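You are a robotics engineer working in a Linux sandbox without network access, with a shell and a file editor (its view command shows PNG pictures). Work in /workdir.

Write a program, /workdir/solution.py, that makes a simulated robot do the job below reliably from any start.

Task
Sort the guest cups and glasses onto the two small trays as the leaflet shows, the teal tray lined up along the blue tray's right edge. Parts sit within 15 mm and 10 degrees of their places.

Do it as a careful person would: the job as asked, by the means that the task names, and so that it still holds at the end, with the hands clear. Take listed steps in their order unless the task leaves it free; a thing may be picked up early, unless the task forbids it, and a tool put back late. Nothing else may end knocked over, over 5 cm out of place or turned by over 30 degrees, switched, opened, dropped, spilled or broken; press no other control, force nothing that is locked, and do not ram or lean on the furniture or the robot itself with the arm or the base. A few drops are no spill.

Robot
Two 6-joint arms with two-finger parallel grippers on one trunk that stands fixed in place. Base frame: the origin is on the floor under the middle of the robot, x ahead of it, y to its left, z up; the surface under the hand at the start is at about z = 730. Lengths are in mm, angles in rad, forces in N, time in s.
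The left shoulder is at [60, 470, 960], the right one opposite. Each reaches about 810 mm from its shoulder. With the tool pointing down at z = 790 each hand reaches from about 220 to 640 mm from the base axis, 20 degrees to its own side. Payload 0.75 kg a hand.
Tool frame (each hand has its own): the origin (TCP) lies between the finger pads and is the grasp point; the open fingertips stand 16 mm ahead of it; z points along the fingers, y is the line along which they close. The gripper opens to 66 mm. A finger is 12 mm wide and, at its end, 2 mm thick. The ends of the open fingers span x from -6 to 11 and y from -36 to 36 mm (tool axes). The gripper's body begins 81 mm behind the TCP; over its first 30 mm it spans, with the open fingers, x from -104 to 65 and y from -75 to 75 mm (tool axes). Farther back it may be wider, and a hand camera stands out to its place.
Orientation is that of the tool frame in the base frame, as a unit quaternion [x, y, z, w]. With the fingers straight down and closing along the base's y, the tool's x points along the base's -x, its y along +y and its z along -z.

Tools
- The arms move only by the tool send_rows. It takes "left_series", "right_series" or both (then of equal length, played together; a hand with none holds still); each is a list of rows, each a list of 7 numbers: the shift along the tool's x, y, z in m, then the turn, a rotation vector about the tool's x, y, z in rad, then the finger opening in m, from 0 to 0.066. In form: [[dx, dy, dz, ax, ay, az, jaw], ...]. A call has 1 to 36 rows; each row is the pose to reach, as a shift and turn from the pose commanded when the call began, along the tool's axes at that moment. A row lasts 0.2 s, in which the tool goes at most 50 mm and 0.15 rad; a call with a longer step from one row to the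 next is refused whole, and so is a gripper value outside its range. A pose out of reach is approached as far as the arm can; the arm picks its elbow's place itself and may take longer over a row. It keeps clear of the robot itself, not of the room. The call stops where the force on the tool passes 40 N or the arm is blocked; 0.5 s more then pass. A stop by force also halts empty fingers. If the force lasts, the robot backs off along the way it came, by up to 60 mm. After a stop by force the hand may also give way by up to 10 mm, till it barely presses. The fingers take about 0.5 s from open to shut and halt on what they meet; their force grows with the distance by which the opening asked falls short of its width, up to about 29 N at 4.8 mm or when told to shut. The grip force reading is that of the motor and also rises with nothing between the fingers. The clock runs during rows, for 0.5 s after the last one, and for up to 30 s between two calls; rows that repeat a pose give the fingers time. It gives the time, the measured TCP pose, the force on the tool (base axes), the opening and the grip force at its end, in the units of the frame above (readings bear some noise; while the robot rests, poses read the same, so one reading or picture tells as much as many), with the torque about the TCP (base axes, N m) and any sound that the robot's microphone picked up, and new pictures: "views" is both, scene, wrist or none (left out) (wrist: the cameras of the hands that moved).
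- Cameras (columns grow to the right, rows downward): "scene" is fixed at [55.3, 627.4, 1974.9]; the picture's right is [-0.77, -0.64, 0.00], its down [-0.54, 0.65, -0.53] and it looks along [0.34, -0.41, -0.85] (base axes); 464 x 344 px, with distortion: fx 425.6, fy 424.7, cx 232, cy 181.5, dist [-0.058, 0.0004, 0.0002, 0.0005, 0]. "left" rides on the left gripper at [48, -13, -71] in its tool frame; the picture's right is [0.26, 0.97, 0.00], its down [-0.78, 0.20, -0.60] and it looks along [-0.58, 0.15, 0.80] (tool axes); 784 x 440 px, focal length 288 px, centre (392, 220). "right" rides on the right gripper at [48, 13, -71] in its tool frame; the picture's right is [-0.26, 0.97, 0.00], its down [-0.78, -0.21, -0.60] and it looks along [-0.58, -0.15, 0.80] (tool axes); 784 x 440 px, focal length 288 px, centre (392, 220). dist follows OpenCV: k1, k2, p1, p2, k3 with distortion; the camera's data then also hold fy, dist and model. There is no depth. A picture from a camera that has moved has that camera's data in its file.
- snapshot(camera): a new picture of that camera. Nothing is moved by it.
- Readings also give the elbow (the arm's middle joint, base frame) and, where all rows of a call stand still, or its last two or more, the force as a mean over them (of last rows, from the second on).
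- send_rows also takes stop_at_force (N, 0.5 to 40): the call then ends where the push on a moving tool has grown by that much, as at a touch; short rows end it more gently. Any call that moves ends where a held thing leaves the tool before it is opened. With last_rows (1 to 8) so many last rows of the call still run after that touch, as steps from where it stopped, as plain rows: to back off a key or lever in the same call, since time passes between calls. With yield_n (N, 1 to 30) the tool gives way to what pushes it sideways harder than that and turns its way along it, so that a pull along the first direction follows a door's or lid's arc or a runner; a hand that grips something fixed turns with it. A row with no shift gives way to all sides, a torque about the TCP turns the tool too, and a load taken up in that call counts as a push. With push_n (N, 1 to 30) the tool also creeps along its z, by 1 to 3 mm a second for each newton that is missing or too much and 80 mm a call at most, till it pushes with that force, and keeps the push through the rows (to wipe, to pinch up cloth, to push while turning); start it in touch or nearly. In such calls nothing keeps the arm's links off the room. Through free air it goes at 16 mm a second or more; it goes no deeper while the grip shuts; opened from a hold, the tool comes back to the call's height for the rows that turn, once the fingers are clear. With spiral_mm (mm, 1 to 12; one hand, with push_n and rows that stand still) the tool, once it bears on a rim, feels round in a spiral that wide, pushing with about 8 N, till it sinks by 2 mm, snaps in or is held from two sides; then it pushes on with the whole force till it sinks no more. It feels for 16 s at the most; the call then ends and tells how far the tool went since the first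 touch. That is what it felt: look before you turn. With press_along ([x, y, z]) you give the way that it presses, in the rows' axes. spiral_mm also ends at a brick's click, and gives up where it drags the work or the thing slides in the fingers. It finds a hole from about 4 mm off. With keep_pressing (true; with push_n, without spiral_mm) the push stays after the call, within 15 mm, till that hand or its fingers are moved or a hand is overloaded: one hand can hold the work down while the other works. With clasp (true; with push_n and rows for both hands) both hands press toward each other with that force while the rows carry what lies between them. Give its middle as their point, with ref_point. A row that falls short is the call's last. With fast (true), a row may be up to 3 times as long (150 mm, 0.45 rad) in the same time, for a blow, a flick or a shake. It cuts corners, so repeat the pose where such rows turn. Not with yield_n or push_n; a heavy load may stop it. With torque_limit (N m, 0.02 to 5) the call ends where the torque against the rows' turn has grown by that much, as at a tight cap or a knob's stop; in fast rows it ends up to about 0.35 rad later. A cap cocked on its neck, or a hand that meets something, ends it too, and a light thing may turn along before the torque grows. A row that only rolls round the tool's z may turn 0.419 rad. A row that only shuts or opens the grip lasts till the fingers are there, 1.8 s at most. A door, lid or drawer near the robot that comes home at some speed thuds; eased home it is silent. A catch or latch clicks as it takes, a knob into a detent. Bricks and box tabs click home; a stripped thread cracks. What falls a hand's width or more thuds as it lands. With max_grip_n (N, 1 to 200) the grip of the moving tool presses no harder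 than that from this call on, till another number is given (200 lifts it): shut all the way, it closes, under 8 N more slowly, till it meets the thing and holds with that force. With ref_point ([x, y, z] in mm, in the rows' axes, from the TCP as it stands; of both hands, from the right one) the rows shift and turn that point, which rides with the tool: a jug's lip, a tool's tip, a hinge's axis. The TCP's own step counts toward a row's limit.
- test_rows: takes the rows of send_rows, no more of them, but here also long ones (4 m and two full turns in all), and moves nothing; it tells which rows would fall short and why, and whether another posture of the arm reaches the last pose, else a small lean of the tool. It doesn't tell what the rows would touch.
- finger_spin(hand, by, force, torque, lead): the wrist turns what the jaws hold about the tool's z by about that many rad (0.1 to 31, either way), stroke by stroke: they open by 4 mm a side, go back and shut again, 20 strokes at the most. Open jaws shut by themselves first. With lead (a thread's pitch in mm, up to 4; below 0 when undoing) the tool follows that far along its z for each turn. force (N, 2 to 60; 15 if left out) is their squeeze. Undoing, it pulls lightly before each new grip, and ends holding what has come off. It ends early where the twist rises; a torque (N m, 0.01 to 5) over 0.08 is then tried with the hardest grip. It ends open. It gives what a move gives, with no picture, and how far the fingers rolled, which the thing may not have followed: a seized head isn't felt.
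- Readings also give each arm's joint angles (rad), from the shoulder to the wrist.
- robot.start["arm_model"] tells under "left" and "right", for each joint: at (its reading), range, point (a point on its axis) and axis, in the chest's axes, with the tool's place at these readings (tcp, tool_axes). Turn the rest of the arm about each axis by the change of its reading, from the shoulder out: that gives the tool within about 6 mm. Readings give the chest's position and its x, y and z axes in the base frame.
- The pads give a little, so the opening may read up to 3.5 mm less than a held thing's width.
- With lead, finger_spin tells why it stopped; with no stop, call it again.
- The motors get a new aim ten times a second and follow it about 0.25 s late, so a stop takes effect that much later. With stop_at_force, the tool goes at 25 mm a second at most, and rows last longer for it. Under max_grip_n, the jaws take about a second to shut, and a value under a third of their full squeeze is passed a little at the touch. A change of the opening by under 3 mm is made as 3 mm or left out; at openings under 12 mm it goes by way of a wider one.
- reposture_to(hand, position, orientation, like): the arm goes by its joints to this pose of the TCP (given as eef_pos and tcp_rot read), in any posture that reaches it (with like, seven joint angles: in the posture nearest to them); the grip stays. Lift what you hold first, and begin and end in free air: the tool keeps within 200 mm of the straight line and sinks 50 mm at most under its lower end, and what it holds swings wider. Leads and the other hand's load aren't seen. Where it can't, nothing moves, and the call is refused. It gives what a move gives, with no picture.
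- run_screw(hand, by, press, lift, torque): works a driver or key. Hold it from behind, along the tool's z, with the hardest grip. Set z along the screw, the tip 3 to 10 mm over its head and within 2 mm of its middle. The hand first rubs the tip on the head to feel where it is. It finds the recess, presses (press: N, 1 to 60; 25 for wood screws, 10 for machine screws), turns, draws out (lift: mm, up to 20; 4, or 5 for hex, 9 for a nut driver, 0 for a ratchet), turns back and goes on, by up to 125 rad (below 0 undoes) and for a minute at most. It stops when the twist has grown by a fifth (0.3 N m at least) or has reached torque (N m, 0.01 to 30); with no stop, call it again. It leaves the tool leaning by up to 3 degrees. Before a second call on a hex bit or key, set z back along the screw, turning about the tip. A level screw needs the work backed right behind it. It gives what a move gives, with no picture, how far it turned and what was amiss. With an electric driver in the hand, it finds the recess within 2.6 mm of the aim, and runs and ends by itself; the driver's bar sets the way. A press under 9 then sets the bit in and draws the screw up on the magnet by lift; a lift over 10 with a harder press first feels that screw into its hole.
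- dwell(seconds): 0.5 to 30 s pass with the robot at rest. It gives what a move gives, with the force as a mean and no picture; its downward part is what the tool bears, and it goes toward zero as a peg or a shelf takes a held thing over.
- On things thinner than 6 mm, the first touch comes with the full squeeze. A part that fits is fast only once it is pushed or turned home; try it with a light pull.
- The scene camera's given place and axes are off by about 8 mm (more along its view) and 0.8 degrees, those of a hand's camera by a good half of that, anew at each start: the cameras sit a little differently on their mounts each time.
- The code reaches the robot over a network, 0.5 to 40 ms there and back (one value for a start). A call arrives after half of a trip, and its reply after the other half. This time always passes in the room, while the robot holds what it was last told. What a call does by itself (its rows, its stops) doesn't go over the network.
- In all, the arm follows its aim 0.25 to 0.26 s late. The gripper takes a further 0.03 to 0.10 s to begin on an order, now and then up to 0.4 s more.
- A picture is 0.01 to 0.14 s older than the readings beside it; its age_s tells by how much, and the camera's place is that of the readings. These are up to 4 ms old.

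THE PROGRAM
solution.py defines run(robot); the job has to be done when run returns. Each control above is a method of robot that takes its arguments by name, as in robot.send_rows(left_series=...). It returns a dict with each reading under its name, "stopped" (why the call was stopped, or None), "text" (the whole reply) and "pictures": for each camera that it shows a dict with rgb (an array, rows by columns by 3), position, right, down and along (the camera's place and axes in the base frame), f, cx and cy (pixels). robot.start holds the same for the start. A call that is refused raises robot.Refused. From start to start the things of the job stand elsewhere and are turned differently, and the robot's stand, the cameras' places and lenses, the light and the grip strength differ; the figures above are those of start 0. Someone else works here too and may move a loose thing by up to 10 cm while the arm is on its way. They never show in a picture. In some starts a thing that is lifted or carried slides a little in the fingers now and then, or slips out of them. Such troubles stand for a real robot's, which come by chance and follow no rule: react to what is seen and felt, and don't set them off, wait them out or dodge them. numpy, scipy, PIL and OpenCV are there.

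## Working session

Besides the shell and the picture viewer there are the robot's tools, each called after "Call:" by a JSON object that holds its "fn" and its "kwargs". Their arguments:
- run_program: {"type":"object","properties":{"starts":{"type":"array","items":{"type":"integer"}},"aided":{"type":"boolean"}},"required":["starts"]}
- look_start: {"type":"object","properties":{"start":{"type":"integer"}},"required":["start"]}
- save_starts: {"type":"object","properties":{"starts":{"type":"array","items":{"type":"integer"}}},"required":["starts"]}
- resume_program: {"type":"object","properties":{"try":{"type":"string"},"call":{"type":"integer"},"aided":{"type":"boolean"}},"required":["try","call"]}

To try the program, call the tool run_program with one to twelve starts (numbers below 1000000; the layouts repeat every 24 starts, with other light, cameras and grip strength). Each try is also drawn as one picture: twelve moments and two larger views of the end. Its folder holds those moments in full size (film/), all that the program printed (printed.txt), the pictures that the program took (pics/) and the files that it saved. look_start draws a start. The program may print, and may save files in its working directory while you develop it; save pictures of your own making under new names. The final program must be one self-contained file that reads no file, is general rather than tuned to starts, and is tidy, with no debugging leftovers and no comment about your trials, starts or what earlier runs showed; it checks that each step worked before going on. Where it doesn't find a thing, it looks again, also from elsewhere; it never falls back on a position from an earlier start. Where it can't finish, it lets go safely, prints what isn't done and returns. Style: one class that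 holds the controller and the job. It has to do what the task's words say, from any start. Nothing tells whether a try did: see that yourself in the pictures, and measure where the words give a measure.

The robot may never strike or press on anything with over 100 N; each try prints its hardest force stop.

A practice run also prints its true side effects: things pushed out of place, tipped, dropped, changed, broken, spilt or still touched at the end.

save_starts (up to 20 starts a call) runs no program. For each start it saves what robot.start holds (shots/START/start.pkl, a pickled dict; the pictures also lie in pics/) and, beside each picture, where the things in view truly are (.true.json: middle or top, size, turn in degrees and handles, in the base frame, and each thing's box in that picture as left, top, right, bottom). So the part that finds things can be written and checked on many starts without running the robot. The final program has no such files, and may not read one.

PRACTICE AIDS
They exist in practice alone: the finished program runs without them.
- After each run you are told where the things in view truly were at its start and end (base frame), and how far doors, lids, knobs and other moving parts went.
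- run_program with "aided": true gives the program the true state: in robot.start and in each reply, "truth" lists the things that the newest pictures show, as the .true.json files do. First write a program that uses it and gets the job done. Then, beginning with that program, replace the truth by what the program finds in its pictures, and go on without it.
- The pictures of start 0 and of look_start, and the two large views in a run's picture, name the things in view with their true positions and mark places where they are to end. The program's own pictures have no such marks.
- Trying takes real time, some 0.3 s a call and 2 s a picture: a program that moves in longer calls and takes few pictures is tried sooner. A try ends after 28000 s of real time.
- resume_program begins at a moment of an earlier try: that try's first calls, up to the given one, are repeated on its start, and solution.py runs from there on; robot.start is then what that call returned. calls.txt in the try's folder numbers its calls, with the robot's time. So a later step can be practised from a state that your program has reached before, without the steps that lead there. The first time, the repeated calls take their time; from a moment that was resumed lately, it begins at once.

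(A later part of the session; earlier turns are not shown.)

```bash
cd /workdir && cat build.sh && wc -l src/* dev/* && cat src/a_head.py
```

```text
#!/bin/sh
# build.sh            -> final solution.py
# build.sh dev FILE   -> with logging hooks and FILE appended
cd /workdir
cat src/[a-e]_*.py > solution.py
if [ "$1" = dev ]; then cat dev/hooks.py $2 >> solution.py; else cat src/z_run.py >> solution.py; fi
python3 -c "import ast;ast.parse(open('solution.py').read())"
   273 src/a_head.py
   415 src/b_see.py
   167 src/c_plan.py
   113 src/d_move.py
   266 src/e_job.py
    47 dev/base.py
    16 dev/e1.py
    14 dev/e2.py
     8 dev/e3.py
    59 dev/f1.py
   103 dev/fit0.py
    23 dev/g1.py
    37 dev/h1.py
    94 dev/hooks.py
    16 dev/k2.py
    65 dev/k3.py
    45 dev/kin0.py
    27 dev/l1.py
    13 dev/l2.py
    32 dev/l3.py
    15 dev/lag.py
    17 dev/lag2.py
    30 dev/p1.py
     6 dev/p2.py
    17 dev/rep.sh
    36 dev/s1.py
     5 dev/sub.py
    26 dev/t1.py
    14 dev/t2.py
    61 dev/tools.py
     5 dev/v1.py
    55 dev/x1.py
    16 dev/x2.py
    10 dev/x3.py
  2146 total
"""Sort the guest cups and glasses onto the two trays as the leaflet shows.

The hands first survey the table, which also calibrates the arms against their own
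pictures. The teal tray is then lined up with the blue one, and the vessels are moved one
by one in an order that leaves the fingers room. Units are mm, rad and N, in the base frame.
"""
import contextlib
import functools
import itertools
import math
from types import SimpleNamespace as Record

import cv2
import numpy as np
from scipy.linalg import block_diag
from scipy.ndimage import gaussian_filter1d
from scipy.optimize import linear_sum_assignment

# The things of the job.
TABLE_Z = 730.0
TRAY_SIZE, TRAY_CORNER, TRAY_LIP, TRAY_FLOOR = (255.0, 235.0), 22.0, 17.0, 4.0
SHAPES = {
    "cup": Record(radius=28.0, foot=20.5, height=72.0, opening=66.0),
    "tall": Record(radius=23.5, foot=21.0, height=100.0, opening=61.0),
    "dimpled": Record(radius=26.5, foot=19.0, height=56.0, opening=66.0),
}
BOARD_LEAN, BOARD_SIZE = math.radians(10), (320.0, 420.0)
DRAWING_SIZE, DRAWING_HEIGHT, DRAWING_PITCH = (209.0, 192.0), 165.0, 196.0

# The leaflet: tray, kind and colour, and the place ahead and left of the tray's middle.
PLAN = [
    ("blue", "cup", "grey", 80, 74), ("blue", "cup", "green", 80, 0),
    ("blue", "cup", "black", 0, 74), ("blue", "cup", "blue", 0, 0),
    ("blue", "cup", "yellow", -80, 74), ("blue", "cup", "pink", -80, 0),
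    ("blue", "tall", "clear", 80, -74), ("blue", "tall", "clear", 0, -74),
    ("blue", "tall", "clear", -80, -74),
    ("teal", "dimpled", "blue", 83, 0), ("teal", "dimpled", "blue", -83, 0),
    ("teal", "dimpled", "pink", 42, 74), ("teal", "dimpled", "pink", -42, -74),
    ("teal", "dimpled", "green", 42, -74), ("teal", "dimpled", "green", -42, 74),
    ("teal", "dimpled", "orange", 0, 0),
]
TRAY_PITCH = 241.0
PLACE_TOLERANCE = 9.0

# Colours as log(R/G), log(B/G) and log(G), each relative to the table's white.
TRAY_HUES = {"blue": (-0.08, 0.24), "teal": (-0.41, 0.10)}
COLOURS = {
    "cup": {"grey": (-0.03, 0.06, -0.6), "green": (-0.32, -0.32, -0.6), "black": (0.04, -0.02, -1.9),
            "blue": (-0.36, 0.57, -1.1), "yellow": (0.11, -0.72, -0.3), "pink": (0.33, -0.06, -0.75)},
    "tall": {"clear": (0.0, 0.0, -0.15)},
    "dimpled": {"blue": (-0.035, 0.023, -0.2), "pink": (0.03, 0.0, -0.2),
                "green": (-0.05, -0.06, -0.2), "orange": (0.08, -0.155, -0.2)},
}

# The hand, in tool axes. A finger's y counts outward from half the opening.
OPEN = 66.0
FINGER = [  # sections: z, least and most x, least and most y
    (16.5, -2.3, 8.1, 0.0, 2.8), (-22.0, -16.0, 15.5, 3.5, 19.0), (-35.0, -21.0, 22.0, 5.0, 24.0),
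    (-45.0, -25.0, 31.0, 6.0, 27.0), (-56.0, -27.0, 29.0, 7.0, 27.0), (-72.0, -18.0, 22.0, 5.0, 27.0),
]
FINGER_EDGES = [  # the straight edges that the hand's camera sees against the room
    ((-2.33, 0.15, 15.0), (-20.72, 5.29, -35.0), 14),
    ((8.14, 2.76, 15.0), (15.54, 18.91, -22.0), 14),
    ((-1.0, 0.0, 16.32), (6.0, 0.09, 16.51), 4),
]
HAND_BOXES = [  # opposite corners: rail, wrist, top bracket, camera
    ((-33, -75, -102), (30, 75, -72)), ((-32, -32, -200), (28, 32, -102)),
    ((-104, -24, -136), (-33, 24, -88)), ((28, -28, -100), (65, 28, -62)),
]

# The arms.
JOINTS = [0, 1, 3, 4, 5, 6]
ARM_LENGTH, HAND_LENGTH = 606.0, 200.0
LOWEST_UPPER_ARM = 0.165  # its slope a little before the shoulder's end stop
NEAREST_X = 262.0  # of an upright tool at the table's height; any nearer, the hand meets the robot's base
ERROR_SPREAD = np.array([0.015, 0.01, 0.015, 0.045, 0.035, 0.035,  # joint zeros
                         5.0, 3.0, 2.0, 0.01, 0.01,  # the shoulder's shift and tilt
                         0.003, 0.003])  # the camera's tilt
JOINT_SAG = np.array([0.0, 0.022, 0.009, 0.0, 0.001, 0.0])  # with the wrist 500 mm out
JOINT_FRICTION = np.array([0.0043, 0.0135, 0.0087, 0.001, 0.004, 0.003])
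FAST, SLOW = 30.0, 8.0  # mm a row

# Where the left hand looks from: x, y, z, azimuth and tilt (degrees). The right one mirrors it.
SURVEY = [(310, 190, 1000, -45, 0), (310, 130, 910, -20, 10), (290, 370, 1000, -5, 0),
          (460, 400, 1000, 0, 0), (590, 390, 960, -5, 12), (660, 330, 915, -13, 35),
          (470, 220, 930, 10, 15),
          (540, 150, 920, -33, 30), (430, 170, 1020, -10, 0)]
TRAY_STATIONS = [(400, 170, 980, -10, 0), (330, 190, 980, -45, 0)]
AREA = (200.0, 860.0, -580.0, 580.0)  # the part of the table that is searched: x from, to, y from, to

# Handling.
GRIPS = np.array([  # tilt in degrees, depth under the rim, how far toward the fingertips, cost
    (-15, 8, 1, 0.5), (0, 7, 0, 0.0), (12, 8, 1, 0.02), (22, 9, 2, 0.1), (31, 10, 3, 0.25), (39, 11, 4, 0.5),
    (45, 12, 4, 0.8), (50, 11, 6, 1.2), (54, 7, 9, 2.5), (58, 7, 17, 8.0),
])
GRIP_FORCE, PINCH_OPENING = 18.0, 36.0
HOVER, HEADROOM, CARRY_HEIGHT = 35.0, 15.0, 120.0
REST = (290.0, 370.0, 1000.0)
TILTS, AZIMUTHS = np.radians(GRIPS[:, 0]), np.radians(np.arange(-80, 81, 10))
BLOCKED, STOPOVER_COST = 1000.0, 3.0


def rotation(vector):
    return cv2.Rodrigues(np.asarray(vector, float))[0]


def rotation_vector(matrix):
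    return cv2.Rodrigues(np.ascontiguousarray(matrix[:3, :3]))[0].ravel()


def frame(position=(0, 0, 0), turn=(0, 0, 0)):
    """The 4x4 pose with this origin and rotation vector."""
    pose = np.eye(4)
    pose[:3, :3], pose[:3, 3] = rotation(turn), position
    return pose


def nudged(pose, shift, turn=(0, 0, 0)):
    """The pose shifted, and turned about its own origin, in base axes."""
    pose = pose.copy()
    pose[:3, :3] = rotation(turn) @ pose[:3, :3]
    pose[:3, 3] += shift
    return pose


def tool_pose(position, azimuth, tilt):
    """Fingers tilted from straight down toward the azimuth, closing along a level line."""
    return frame(position, (0, 0, azimuth)) @ frame(turn=(0, math.pi - tilt, 0))


def grip_pose(site, azimuth, tilt):
    """The tool's pose round a vessel's rim."""
    depth, setback = (np.interp(tilt, TILTS, column) for column in GRIPS.T[1:3])
    point = site.state[:3] + (0, 0, site.shape.height - depth)
    return tool_pose(point, azimuth, tilt) @ frame((0, 0, -setback))


def approach(site, azimuth, tilt):
    """A pose to look at a vessel from, steeper than its grip, and the pose high above that grip."""
    above = grip_pose(site, azimuth, tilt)
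    above[2, 3] = TABLE_Z + 145
    back = (HAND_LENGTH + 30) * math.sin(tilt) - HAND_LENGTH * math.sin(0.6 * tilt)
    position = above[:3, 3] - back * np.array([math.cos(azimuth), math.sin(azimuth), 0])
    return tool_pose(position, azimuth, 0.6 * tilt), above


def apply(pose, points):
    return np.asarray(points, float) @ pose[:3, :3].T + pose[:3, 3]


def ring(radius, z, count):
    angles = np.arange(count) * 2 * math.pi / count
    return np.column_stack([radius * np.cos(angles), radius * np.sin(angles), np.full(count, z)])


def rounded_box(size, corner, z):
    """Points along a rounded rectangle, anticlockwise."""
    points = []
    inner = np.array(size) / 2 - corner
    signs = [(1, 1), (-1, 1), (-1, -1), (1, -1), (1, 1)]
    for k in range(4):
        angles = np.linspace(k, k + 1, 5) * math.pi / 2
        arc = corner * np.column_stack([np.cos(angles), np.sin(angles)])
        points += [inner * signs[k] + arc,
                   np.linspace(inner * signs[k], inner * signs[k + 1], 18)[1:-1] + arc[-1]]
    points = np.vstack(points)
    return np.column_stack([points, np.full(len(points), z)])


def sample(image, pixels, mode=cv2.INTER_LINEAR):
    """The image's values at a 2-d array of pixel positions; zero outside it."""
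    return cv2.remap(image, np.clip(pixels, -9, 9999).astype(np.float32), None, mode)


def unknowns(value, spread, **fields):
    """A record whose state is estimated from pictures, starting at a guess."""
    value = np.array(value, float)
    return Record(state=value, guess=value.copy(), firmness=np.diag(np.power(spread, -2.0)), **fields)


def standing(position, yaw, spread, yaw_spread, **fields):
    """A thing that stands upright. Its state is the middle of its foot and its rotation vector."""
    return unknowns((*position, 0, 0, yaw), (spread, spread, 1e-3, 1e-5, 1e-5, yaw_spread), **fields)


def pose_of(thing):
    return frame(thing.state[:3], thing.state[3:])


class GuestSetSorter:
    """The controller of the two arms and their cameras, and the job."""

    def __init__(self, robot):
        self.robot = robot
        self.reply = robot.start
        self.arms = [self._new_arm("left", 1), self._new_arm("right", -1)]
        self.trays = {}
        self.vessels = []
        self.board = None
        self.half_width = None
        self.slides = 0

    # ---------------------------------------------------------------- the arms' geometry

    def _new_arm(self, name, side):
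        model = self.robot.start["arm_model"][name]
        chest = np.array(self.robot.start["chest position"])
        home = frame(chest + model["tcp"])
        home[:3, :3] = rotation(rotation_vector(np.transpose(model["tool_axes"])))
        axes = np.array(model["axis"])[JOINTS]
        arm = unknowns(np.zeros(len(ERROR_SPREAD)), ERROR_SPREAD, name=name, side=side, home=home,
                       axes=axes / np.linalg.norm(axes, axis=1, keepdims=True),
                       points=chest + np.array(model["point"])[JOINTS],
                       zero=np.array(model["at"])[JOINTS], range=np.array(model["range"])[JOINTS].T,
                       lag=np.zeros(6), jaw=OPEN, held=None,
                       offset=np.zeros(3), white=None)
        arm.shoulder = arm.points[1]
        arm.command = self._reading(arm).pose
        picture = self.robot.start["pictures"][name]
        camera = frame(picture["position"])
        axes = np.column_stack([picture["right"], picture["down"], picture["along"]])
        camera[:3, :3] = rotation(rotation_vector(axes))
        arm.mount = np.linalg.inv(arm.command) @ camera
        return arm

    def _reading(self, arm):
        x, y, z, w = self.reply[arm.name + "_tcp_rot"]
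        sine = math.hypot(x, y, z)
        turn = np.array([x, y, z]) * 2 * math.atan2(sine, w) / max(sine, 1e-9)
        return Record(pose=frame(self.reply[arm.name + "_eef_pos"], turn),
                      joints=np.array(self.reply[arm.name + "_joint angles"])[JOINTS],
                      width=self.reply[arm.name + "_gripper_width"])

    @staticmethod
    def _chain(arm, joints):
        """The tool's pose by the arm's model, with a point and the axis of each joint."""
        pose, points, axes = np.eye(4), [], []
        for point, axis, angle in zip(arm.points, arm.axes, joints - arm.zero):
            points.append(apply(pose, point))
            axes.append(pose[:3, :3] @ axis)
            step = frame(turn=axis * angle)
            step[:3, 3] = point - step[:3, :3] @ point
            pose = pose @ step
        return pose @ arm.home, np.array(points), np.array(axes)

    @staticmethod
    def _stand(arm, errors):
        """How the whole arm stands off its drawn place."""
        return frame(arm.shoulder + errors[6:9], (*errors[9:11], 0)) @ frame(-arm.shoulder)

    def _true_pose(self, arm, reading, errors):
        """Where the tool is for a reading, given the arm's errors."""
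        bent = self._chain(arm, reading.joints + errors[:6])[0]
        straight = self._chain(arm, reading.joints)[0]
        return self._stand(arm, errors) @ bent @ np.linalg.inv(straight) @ reading.pose

    def _tool(self, arm):
        return nudged(self._true_pose(arm, self._reading(arm), arm.state), arm.offset)

    def _joints_for(self, arm, pose, joints):
        """The joint readings, near the given ones, at which the tool truly has this pose."""
        goal = np.linalg.inv(self._stand(arm, arm.state)) @ nudged(pose, -arm.offset)
        joints = joints + arm.state[:6]
        for _ in range(20):
            now, points, axes = self._chain(arm, joints)
            miss = np.r_[goal[:3, 3] - now[:3, 3], 200 * rotation_vector(goal @ np.linalg.inv(now))]
            if np.abs(miss).max() < 0.05:
                return joints - arm.state[:6]
            slope = np.vstack([np.cross(axes, now[:3, 3] - points).T, 200 * axes.T])
            step = np.linalg.solve(slope.T @ slope + 20 * np.eye(6), slope.T @ miss)
            joints = joints + step / max(1.0, np.abs(step).max() / 0.3)
        raise RuntimeError(f"{pose[:3, 3].round()} is beyond the {arm.name} arm's reach")
```

```bash
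cd /workdir && cat src/b_see.py
```

```text
    # ---------------------------------------------------------------- pictures

    def _new_view(self, arm):
        """A hand's latest picture; its state is what the camera lies off the calibrated arm."""
        picture = self.reply["pictures"][arm.name]
        rgb = picture["rgb"].astype(np.float32)
        log = np.log(cv2.GaussianBlur(rgb, (0, 0), 1.0) + 6)
        colour = np.dstack([log[..., 0] - log[..., 1], log[..., 2] - log[..., 1], log[..., 1]])
        view = unknowns(np.zeros(6), [1.2] * 3 + [0.004] * 3, arm=arm, rgb=rgb, colour=colour,
                        focal=picture["f"], centre=np.array([picture["cx"], picture["cy"]]),
                        reading=self._reading(arm), held=arm.held, open=np.pad(np.ones(np.subtract(rgb.shape[:2], 10), np.float32), 5))
        if arm.white is not None:
            self._prepare(view)
        return view

    def _prepare(self, view):
        """Take out the camera's colour cast, and mark what the hand itself hides."""
        view.colour[..., :2] -= view.arm.white
        view.pose = self._camera(view, view.arm.state)
        self._hide(view, [np.vstack(pair) for sections in self._finger_sections(view.reading.width)
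                          for pair in zip(sections, sections[1:])])

    def _hide(self, view, parts):
        """Mask convex parts, given by points in tool axes, out of a view."""
        hidden = np.zeros(view.open.shape, np.uint8)
        for part in parts:
            pixels = self._project(view, part, view.arm.mount)[0]
            cv2.fillConvexPoly(hidden, cv2.convexHull(pixels.round().astype(np.int32)), 1)
        view.open *= 1 - cv2.dilate(hidden, np.ones((9, 9), np.uint8))

    @staticmethod
    def _finger_sections(opening):
        return [[np.array([(x, side * (opening / 2 + y), z) for x in xs for y in ys])
                 for z, xs, ys in ((s[0], s[1:3], s[3:5]) for s in FINGER)] for side in (-1, 1)]

    def _camera(self, view, errors):
        tool = self._true_pose(view.arm, view.reading, errors)
        pose = tool @ frame(turn=(*errors[11:13], 0)) @ view.arm.mount
        return nudged(pose, view.state[:3], view.state[3:])

    @staticmethod
    def _project(view, points, pose=None):
        """Pixels and depths of points."""
        pose = view.pose if pose is None else pose
        local = (points - pose[:3, 3]) @ pose[:3, :3]
        depth = np.maximum(local[..., 2], 3.0)
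        return view.focal * local[..., :2] / depth[..., None] + view.centre, depth

    def _normals(self, view, points, tangents, inward, pose=None):
        """Pixels of outline points, their outward normals in the picture, and their depths."""
        pixels, depth = self._project(view, points, pose)
        along = self._project(view, points + 0.01 * tangents, pose)[0] - pixels
        normals = along[:, ::-1] * [1, -1] / (np.linalg.norm(along, axis=1, keepdims=True) + 1e-9)
        inside = self._project(view, points + 0.01 * inward, pose)[0] - pixels
        normals[(normals * inside).sum(1) > 0] *= -1
        return pixels, normals, depth

    @staticmethod
    def _profiles(image, pixels, normals, reach):
        """Cuts across an outline, in half steps of the normals, with a margin for filters."""
        steps = np.arange(-reach - 4, reach + 4.1, 0.5)
        line = pixels[:, None] + normals[:, None] * steps[:, None]
        aside = (normals[:, ::-1] * [1, -1])[:, None]
        return sum(sample(image, line + k * aside, cv2.INTER_CUBIC) for k in (-1, 0, 1)) / 3

    @staticmethod
    def _peaks(response, reach, least):
        """Offset of the strongest response along each cut, and whether it is a real peak."""
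        response = response[:, 8:-8]
        steps = np.arange(-reach, reach + 0.1, 0.5)
        best = np.argmax(response * (1 - 0.4 * (steps / reach) ** 2), axis=1).clip(1, len(steps) - 2)
        a, b, c = (response[np.arange(len(best)), best + k] for k in (-1, 0, 1))
        offsets = steps[best] + np.clip(0.25 * (a - c) / np.minimum(a - 2 * b + c, -1e-6), -0.5, 0.5)
        return offsets, (b > least) & (b >= a) & (b >= c)

    def _slopes(self, view, points, normals, pose):
        """How fast each point's pixel moves along its normal as the point moves in space."""
        pixels, depth = self._project(view, points, pose)
        rows = np.column_stack([normals * view.focal, -(normals * (pixels - view.centre)).sum(1)])
        return pixels, rows / depth[:, None] @ pose[:3, :3].T

    def _calibrate_camera(self, arm, views):
        """Find the camera's place on the hand from the fingers' edges, and the table's white."""
        view = views[0]
        backdrop = np.percentile([v.rgb.max(2) for v in views], 80, axis=0).astype(np.float32)
        points, tangents = [], []
        for side in ((1, -1, 1), (1, 1, 1)):
            for start, end, count in FINGER_EDGES:
                line = np.linspace(start, end, count + 2)[1:-1] + (0, view.reading.width / 2, 0)
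                points.append(line * side)
                tangents.append(np.tile(np.subtract(end, start) * side, (count, 1)))
        points, tangents = np.vstack(points), np.vstack(tangents)
        inward = np.sign(points[:, 1:2]) * (0, view.reading.width / 2 + 5, 0) + (3, 0, -5) - points
        state, prior = np.zeros(6), np.diag((0.3 / np.array([4.0] * 3 + [0.006] * 3)) ** 2)
        for reach in (40, 25, 10, 5, 3):
            pose = nudged(arm.mount, state[:3], state[3:])
            pixels, normals, _ = self._normals(view, points, tangents, inward, pose)
            cuts = np.maximum(self._profiles(backdrop, pixels, normals, reach), 40)
            offsets, good = self._peaks(gaussian_filter1d(cuts, 2, axis=1, order=1), reach, 6)
            good &= pixels[:, 1] < backdrop.shape[0] - 10
            seen = pixels + normals * offsets[:, None]
            for _ in range(4):
                pose = nudged(arm.mount, state[:3], state[3:])
                pixels, slopes = self._slopes(view, points, normals, pose)
                miss = ((pixels - seen) * normals).sum(1)
                rows = -np.hstack([slopes, np.cross(points - pose[:3, 3], slopes)])
                weighted = rows.T * good / (1 + (4 * miss / reach) ** 2)
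                state -= np.linalg.solve(weighted @ rows + prior, weighted @ miss + prior @ state)
        if (good & (np.abs(miss) < 1)).sum() < 0.5 * len(points):
            raise RuntimeError(f"the {arm.name} camera does not show the fingers clearly")
        arm.mount = nudged(arm.mount, state[:3], state[3:])
        colours = np.vstack([v.colour[:150:4, ::4].reshape(-1, 3) for v in views])
        light = colours[(colours[:, 2] > np.median(colours[:, 2])) & (colours[:, 2] < math.log(225))]
        arm.white = np.median(light[:, :2], axis=0)
        for view in views:
            self._prepare(view)

    # ---------------------------------------------------------------- fitting outlines

    @staticmethod
    def _likeness(colour, hue):
        return np.exp(-((colour[..., :2] - hue) ** 2).sum(-1) / (2 * 0.1 ** 2))

    def _outline(self, thing, eye):
        """Points of a thing's outline in its own frame, their tangents and inward directions."""
        def loop(points):
            return points, np.roll(points, -1, 0) - np.roll(points, 1, 0), points.mean(0) - points

        if thing.kind == "tray":
            return loop(rounded_box(TRAY_SIZE, TRAY_CORNER, TRAY_LIP))
        if thing.kind == "board":
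            flat = rounded_box(DRAWING_SIZE, 25.0, 0.0)
            loops = [loop(apply(self._drawing(side), flat)) for side in (1, -1)]
            return tuple(np.vstack(part) for part in zip(*loops))
        shape = thing.shape
        if thing.kind != "cup":
            return loop(ring(shape.radius - 1, shape.height, 40))
        eye = apply(np.linalg.inv(pose_of(thing)), eye)
        rim = loop(ring(shape.radius, shape.height - 0.5, 48))
        taper = (shape.radius - shape.foot) / shape.height
        facing = (shape.foot + taper * eye[2]) / max(math.hypot(*eye[:2]), 1e-6)
        bearing = math.atan2(eye[1], eye[0])
        far = np.cos(np.arctan2(rim[0][:, 1], rim[0][:, 0]) - bearing) < facing
        parts = [tuple(part[far] for part in rim)]
        for side in (-1, 1) if facing < 0.9 else ():
            angle = bearing + side * math.acos(facing)
            radial = np.array([math.cos(angle), math.sin(angle), 0])
            heights = np.linspace(0.2, 0.92, 8)[:, None] * shape.height
            parts.append((radial * (shape.foot + taper * heights) + heights * (0, 0, 1),
                          np.tile(radial * taper + (0, 0, 1), (8, 1)), np.tile(-radial, (8, 1))))
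        return tuple(np.vstack(part) for part in zip(*parts))

    @staticmethod
    def _drawing(side):
        """The frame, on the leaflet's board, of the blue (1) or teal (-1) tray's drawing."""
        return (frame(turn=(0, BOARD_LEAN - math.pi / 2, 0))
                @ frame((DRAWING_HEIGHT, side * DRAWING_PITCH / 2, 0)))

    def _unhidden(self, view, points, but=None, kinds=("cup",)):
        """Which points the camera sees past the hand and past vessels of these kinds."""
        pixels, depth = self._project(view, points)
        seen = (depth > 25) & (sample(view.open, pixels[None])[0] > 0.99)
        eye = view.pose[:3, 3]
        rays = points - eye
        for other in self.vessels:
            if other is but or other is view.held or other.kind not in kinds:
                continue
            top = other.state[2] + other.shape.height
            first = np.clip((top - eye[2]) / np.minimum(rays[:, 2], -1e-6), 0, 1)
            nearest = rays[:, :2] @ (other.state[:2] - eye[:2]) / ((rays[:, :2] ** 2).sum(1) + 1e-9)
            passing = eye + rays * np.clip(nearest, first, 1)[:, None]
            gap = np.linalg.norm(passing[:, :2] - other.state[:2], axis=1)
            seen &= (gap > other.shape.radius + 1) | (passing[:, 2] > top + 1)
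        return seen

    def _edges(self, view, thing, reach):
        """Search a picture across a thing's expected outline; None if little of it is in view."""
        local, tangents, inward = self._outline(thing, view.pose[:3, 3])
        pose = pose_of(thing)
        points = apply(pose, local)
        seen = self._unhidden(view, points, thing)
        if seen.sum() < 8:
            return None
        pixels, normals, depth = self._normals(view, points[seen], tangents[seen] @ pose[:3, :3].T,
                                               inward[seen] @ pose[:3, :3].T)
        scale = np.maximum(1.0, 0.5 * view.focal / depth)[:, None]
        cuts = np.log(np.maximum(self._profiles(view.rgb, pixels, normals * scale, reach), 0) + 20)
        if thing.kind in ("tall", "dimpled"):
            response = 19 * gaussian_filter1d(cuts.mean(2), 2.5, axis=1, order=2)
        else:
            red, green, blue = np.moveaxis(5 * gaussian_filter1d(cuts, 2, axis=1, order=1), 2, 0)
            response = np.sqrt(0.15 * green ** 2 + 4 * (red - green) ** 2 + 4 * (blue - green) ** 2)
        if thing.kind in ("tray", "board"):
            colours = self._profiles(view.colour, pixels, normals * scale, reach)
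            like = self._likeness(colours, thing.hues[seen, None])
            response *= np.clip(2.5 * (np.roll(like, 6, 1) - np.roll(like, -6, 1)), 0, 1)
        response *= self._profiles(view.open, pixels, normals * scale, reach) > 0.5
        offsets, good = self._peaks(response, reach, 0.08)
        return Record(view=view, thing=thing, local=local[seen][good], normals=(normals / scale)[good],
                      pixels=(pixels + normals * scale * offsets[:, None])[good],
                      count=int(seen.sum()), share=seen.mean(), hits=int((good & (np.abs(offsets) < 1.2)).sum()))

    def _adjust(self, views, things, reaches, loose=()):
        """Fit the things' places to the edges seen, and with them any loose views and arms."""
        blocks = [*things, *loose]
        ends = np.cumsum([len(block.state) for block in blocks])
        slots = {id(block): np.arange(end - len(block.state), end) for block, end in zip(blocks, ends)}
        guess = np.concatenate([block.guess for block in blocks])
        firmness = block_diag(*(block.firmness for block in blocks))
        for reach in reaches:
            found = [self._edges(view, thing, reach) for view in views for thing in things]
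            links = {id(view): self._error_effects(view) for view in views if id(view.arm) in slots}
            for _ in range(3):
                state = np.concatenate([block.state for block in blocks])
                matrix, vector = firmness.copy(), firmness @ (state - guess)
                for edges in filter(None, found):
                    view, pose = edges.view, pose_of(edges.thing)
                    points = apply(pose, edges.local)
                    pixels, slopes = self._slopes(view, points, edges.normals, view.pose)
                    miss = ((pixels - edges.pixels) * edges.normals).sum(1)
                    by_view = -np.hstack([slopes, np.cross(points - view.pose[:3, 3], slopes)])
                    rows = {id(edges.thing): np.hstack([slopes, np.cross(points - pose[:3, 3], slopes)])}
                    if id(view) in slots:
                        rows[id(view)] = by_view
                    if id(view) in links:
                        rows[id(view.arm)] = by_view @ links[id(view)]
                    rows, columns = np.hstack([*rows.values()]), np.concatenate([slots[key] for key in rows])
                    weighted = rows.T / (1 + (4 * miss / reach) ** 2) / max(1.0, reach / 4) ** 2
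                    matrix[np.ix_(columns, columns)] += weighted @ rows
                    vector[columns] += weighted @ miss
                state -= np.linalg.solve(matrix, vector)
                for block in blocks:
                    block.state = state[slots[id(block)]]
                for view in views:
                    if id(view) in slots:
                        view.pose = self._camera(view, view.arm.state)

    def _error_effects(self, view):
        """How each of its arm's errors shifts and turns a view's camera."""
        columns = []
        for step in np.diag(ERROR_SPREAD / 10):
            pose = self._camera(view, view.arm.state + step)
            turn = rotation_vector(pose @ np.linalg.inv(view.pose))
            columns.append(np.r_[pose[:3, 3] - view.pose[:3, 3], turn] / step.sum())
        return np.transpose(columns)

    @staticmethod
    def _worth(view, points):
        """How well a view resolves level detail at these points, from 0 to 1."""
        rays = points - view.pose[:3, 3]
        depth = np.maximum(rays @ view.pose[:3, 2], 25.0)
        steepness = -rays[..., 2] / np.linalg.norm(rays, axis=-1)
        return np.clip(view.focal / depth * steepness / 0.7, 0, 1) ** 2

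    def _support(self, views, thing):
        """The share of a thing's outline that shows where it is expected, and how well it is seen."""
        hits, seen = 0.0, 1e-6
        for edges in filter(None, (self._edges(view, thing, 3) for view in views)):
            top = thing.state[2] + (thing.shape.height if thing.kind in SHAPES else TRAY_LIP)
            worth = edges.share * self._worth(edges.view, np.array([*thing.state[:2], top]))
            hits, seen = hits + worth * edges.hits / edges.count, seen + worth
        return hits / seen, seen

    # ---------------------------------------------------------------- finding things

    @staticmethod
    def _grid(step, z):
        x, y = np.meshgrid(np.arange(AREA[0], AREA[1], step), np.arange(AREA[2], AREA[3], step), indexing="ij")
        return np.dstack([x, y, np.full_like(x, z)])

    def _hue_map(self, views, points, hue):
        """How much these points have a hue, as a mean over the views that show them."""
        total, count = 0.0, 1e-3
        for view in views:
            pixels, depth = self._project(view, points)
            seen = sample(view.open, pixels) * (depth > 25)
            total = total + seen * self._likeness(sample(view.colour, pixels), hue)
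            count = count + seen
        return total / count

    def _find_tray(self, views, name):
        step = 5.0
        grid = self._grid(step, TABLE_Z + TRAY_LIP)
        like = self._hue_map(views, grid, TRAY_HUES[name]).astype(np.float32)
        offsets = np.dstack(np.mgrid[-44:45, -44:45]) * step
        best = (-np.inf,)
        for yaw in np.radians(np.arange(-42, 43, 3)):
            outside = (np.abs(offsets @ rotation((0, 0, yaw))[:2, :2]) - np.divide(TRAY_SIZE, 2)).max(2)
            kernel = np.where(outside < 0, 1.0, -1.0 * (outside < 30))
            score = cv2.filter2D(like, -1, kernel / (outside < 0).sum(), borderType=cv2.BORDER_CONSTANT)
            peak = np.unravel_index(score.argmax(), score.shape)
            best = max(best, (score[peak], *grid[peak][:2], yaw))
        hues = np.tile(TRAY_HUES[name], (len(rounded_box(TRAY_SIZE, TRAY_CORNER, 0)), 1))
        return standing((*best[1:3], TABLE_Z), best[3], 30, 0.1, kind="tray", colour=name, hues=hues)

    def _find_board(self, views):
        """The leaflet's board, by the two trays drawn on it."""
        x, y, yaw = (a.ravel() for a in np.meshgrid(np.arange(660, 920, 15), np.arange(-240, 300, 15),
                                                    np.radians([-12, -6, 0, 6, 12])))
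        score = 0.0
        for side, name in ((1, "blue"), (-1, "teal")):
            for margin, sign in ((-24, 1), (24, -1)):
                spots = apply(self._drawing(side), rounded_box(np.add(DRAWING_SIZE, margin), 25, 0)[::5])
                cos, sin = np.cos(yaw)[:, None], np.sin(yaw)[:, None]
                points = np.dstack([x[:, None] + cos * spots[:, 0] - sin * spots[:, 1],
                                    y[:, None] + sin * spots[:, 0] + cos * spots[:, 1],
                                    TABLE_Z + spots[:, 2] + 0 * cos])
                score = score + sign * self._hue_map(views, points, TRAY_HUES[name]).mean(1)
        best = np.argmax(score)
        hues = np.repeat([TRAY_HUES["blue"], TRAY_HUES["teal"]], len(rounded_box(DRAWING_SIZE, 25, 0)), 0)
        return standing((x[best], y[best], TABLE_Z), yaw[best], 30, 0.1, kind="board", hues=hues)

    def _rim_map(self, views, kind):
        """For each spot of the table, how well the views show such a vessel's rim above it."""
        step, shape = 2.0, SHAPES[kind]
        grid = self._grid(step, TABLE_Z + shape.height + 1)
        total, weight = 0.0, 0.15
        for view in views:
            pixels, depth = self._project(view, grid)
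            shade = view.rgb.min(2) if kind == "cup" else view.rgb.mean(2)
            plane = sample(np.log(cv2.GaussianBlur(shade, (0, 0), 0.7) + 20), pixels)
            seen = sample(view.open, pixels) * (depth > 25).astype(np.float32)
            hits, tries = np.zeros_like(plane), np.zeros_like(plane)

            def moved(image, offset):
                return cv2.warpAffine(image, np.float32([[1, 0, -offset[1] / step], [0, 1, -offset[0] / step]]),
                                      image.shape[::-1])

            for direction in ring(1.0, 0.0, 24)[:12, :2]:
                before, beyond = moved(plane, -3.5 * direction), moved(plane, 3.5 * direction)
                for side in (1, -1):
                    rise = side * (beyond - before) / 2 if kind == "cup" else np.minimum(before, beyond) - plane
                    offset = side * direction * (shape.radius - 1)
                    hits += moved(np.clip(rise / 0.1, 0, 1) * seen, offset)
                    tries += moved(seen, offset)
            worth = self._worth(view, grid) * (tries / 24) ** 2
            total = total + worth * cv2.dilate(hits / np.maximum(tries, 8), np.ones((2, 2), np.uint8), anchor=(0, 0))
            weight = weight + worth
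        return grid[..., :2] + step / 2, total / weight

    def _floor_at(self, spot):
        """The height of what a vessel stands on there."""
        for tray in self.trays.values():
            local = apply(np.linalg.inv(pose_of(tray)), (*spot[:2], 0))
            if (np.abs(local[:2]) < np.divide(TRAY_SIZE, 2)).all():
                return TABLE_Z + TRAY_FLOOR
        return TABLE_Z

    def _colour_of(self, views, vessel):
        """A vessel's colour against the table's; for a glass, the tint seen through both walls."""
        shape, pose, samples = vessel.shape, pose_of(vessel), []
        cup = vessel.kind == "cup"
        inner = np.vstack([ring(shape.foot * 0.6, shape.height * h, 8) for h in (0.2, 0.35, 0.5, 0.65)])
        outer = np.vstack([ring(shape.radius + r, 0, 24) for r in (15, 30)])
        for view in views:
            found = []
            for points, but in ((apply(pose, inner), vessel), (apply(pose, outer), None)):
                eye = view.pose[:3, 3]
                ground = eye + (points - eye) * ((TABLE_Z - eye[2]) / np.minimum(points[:, 2:] - eye[2], -1))
                seen = self._unhidden(view, points if cup and but else ground, but, tuple(SHAPES))
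                colours = sample(view.colour, self._project(view, points)[0][None])[0][seen]
                if not (cup and but):
                    colours = colours[(np.abs(colours[:, :2]).max(1) < 0.2) & (colours[:, 2] < math.log(245))]
                found.append(np.median(colours, axis=0) if len(colours) >= 8 else None)
            if found[0] is not None and found[1] is not None:
                samples.append(found[0] - found[1])
        return np.median(samples, axis=0) if samples else None

    def _candidates(self, views, kind):
        """The spots where a vessel of this kind seems to stand, fitted and rated."""
        spots, score = self._rim_map(views, kind)
        found = []
        for _ in range(sum(row[1] == kind for row in PLAN) + 4):
            peak = np.unravel_index(score.argmax(), score.shape)
            if score[peak] < 0.2:
                break
            vessel = standing((*spots[peak], self._floor_at(spots[peak])), 0, 4, 1e-5,
                              kind=kind, shape=SHAPES[kind], colour=None)
            self._adjust(views, [vessel], (8, 5, 3))
            vessel.rating = (score[peak] + self._support(views, vessel)[0]) / 2 - 0.15 * (kind == "cup")
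            found.append(vessel)
            score[np.linalg.norm(spots - spots[peak], axis=2) < 35] = 0
        return found


    def _find_vessels(self, views):
        """The best-rated candidates that leave each other room, as many as the leaflet shows."""
        self.vessels = []
        candidates = [vessel for kind in SHAPES for vessel in self._candidates(views, kind)]
        for vessel in sorted(candidates, key=lambda vessel: -vessel.rating):
            wanted = sum(row[1] == vessel.kind for row in PLAN) > sum(v.kind == vessel.kind for v in self.vessels)
            clear = all(math.dist(vessel.state[:2], other.state[:2]) > 42 for other in self.vessels)
            if wanted and clear and vessel.rating > 0.33:
                self.vessels.append(vessel)

    def _name_colours(self, views, known):
        """Share out the leaflet's colours among the vessels; drop those that match none.

        A vessel that stands where a known one stood keeps that one's colour."""
        for kind, references in COLOURS.items():
            names = [row[2] for row in PLAN if row[1] == kind]
            vessels = [vessel for vessel in self.vessels if vessel.kind == kind]
            scale = (0.3, 0.3, 1.2) if kind == "cup" else (0.05, 0.06, 1.0)
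            misfit = np.full((len(vessels), len(names)), 0.9)
            for row, vessel in zip(misfit, vessels):
                colour = self._colour_of(views, vessel)
                if colour is not None:
                    row[:] = [np.linalg.norm((colour - references[name]) / scale) for name in names]
                for other in known:
                    if other.kind == kind and math.dist(other.state[:2], vessel.state[:2]) < 20:
                        row[:] = [3 * (name != other.colour) for name in names]
            for row, column in zip(*linear_sum_assignment(misfit ** 2)):
                if misfit[row, column] < 1:
                    vessels[row].colour = names[column]
        self.vessels = [vessel for vessel in self.vessels if vessel.colour]
```

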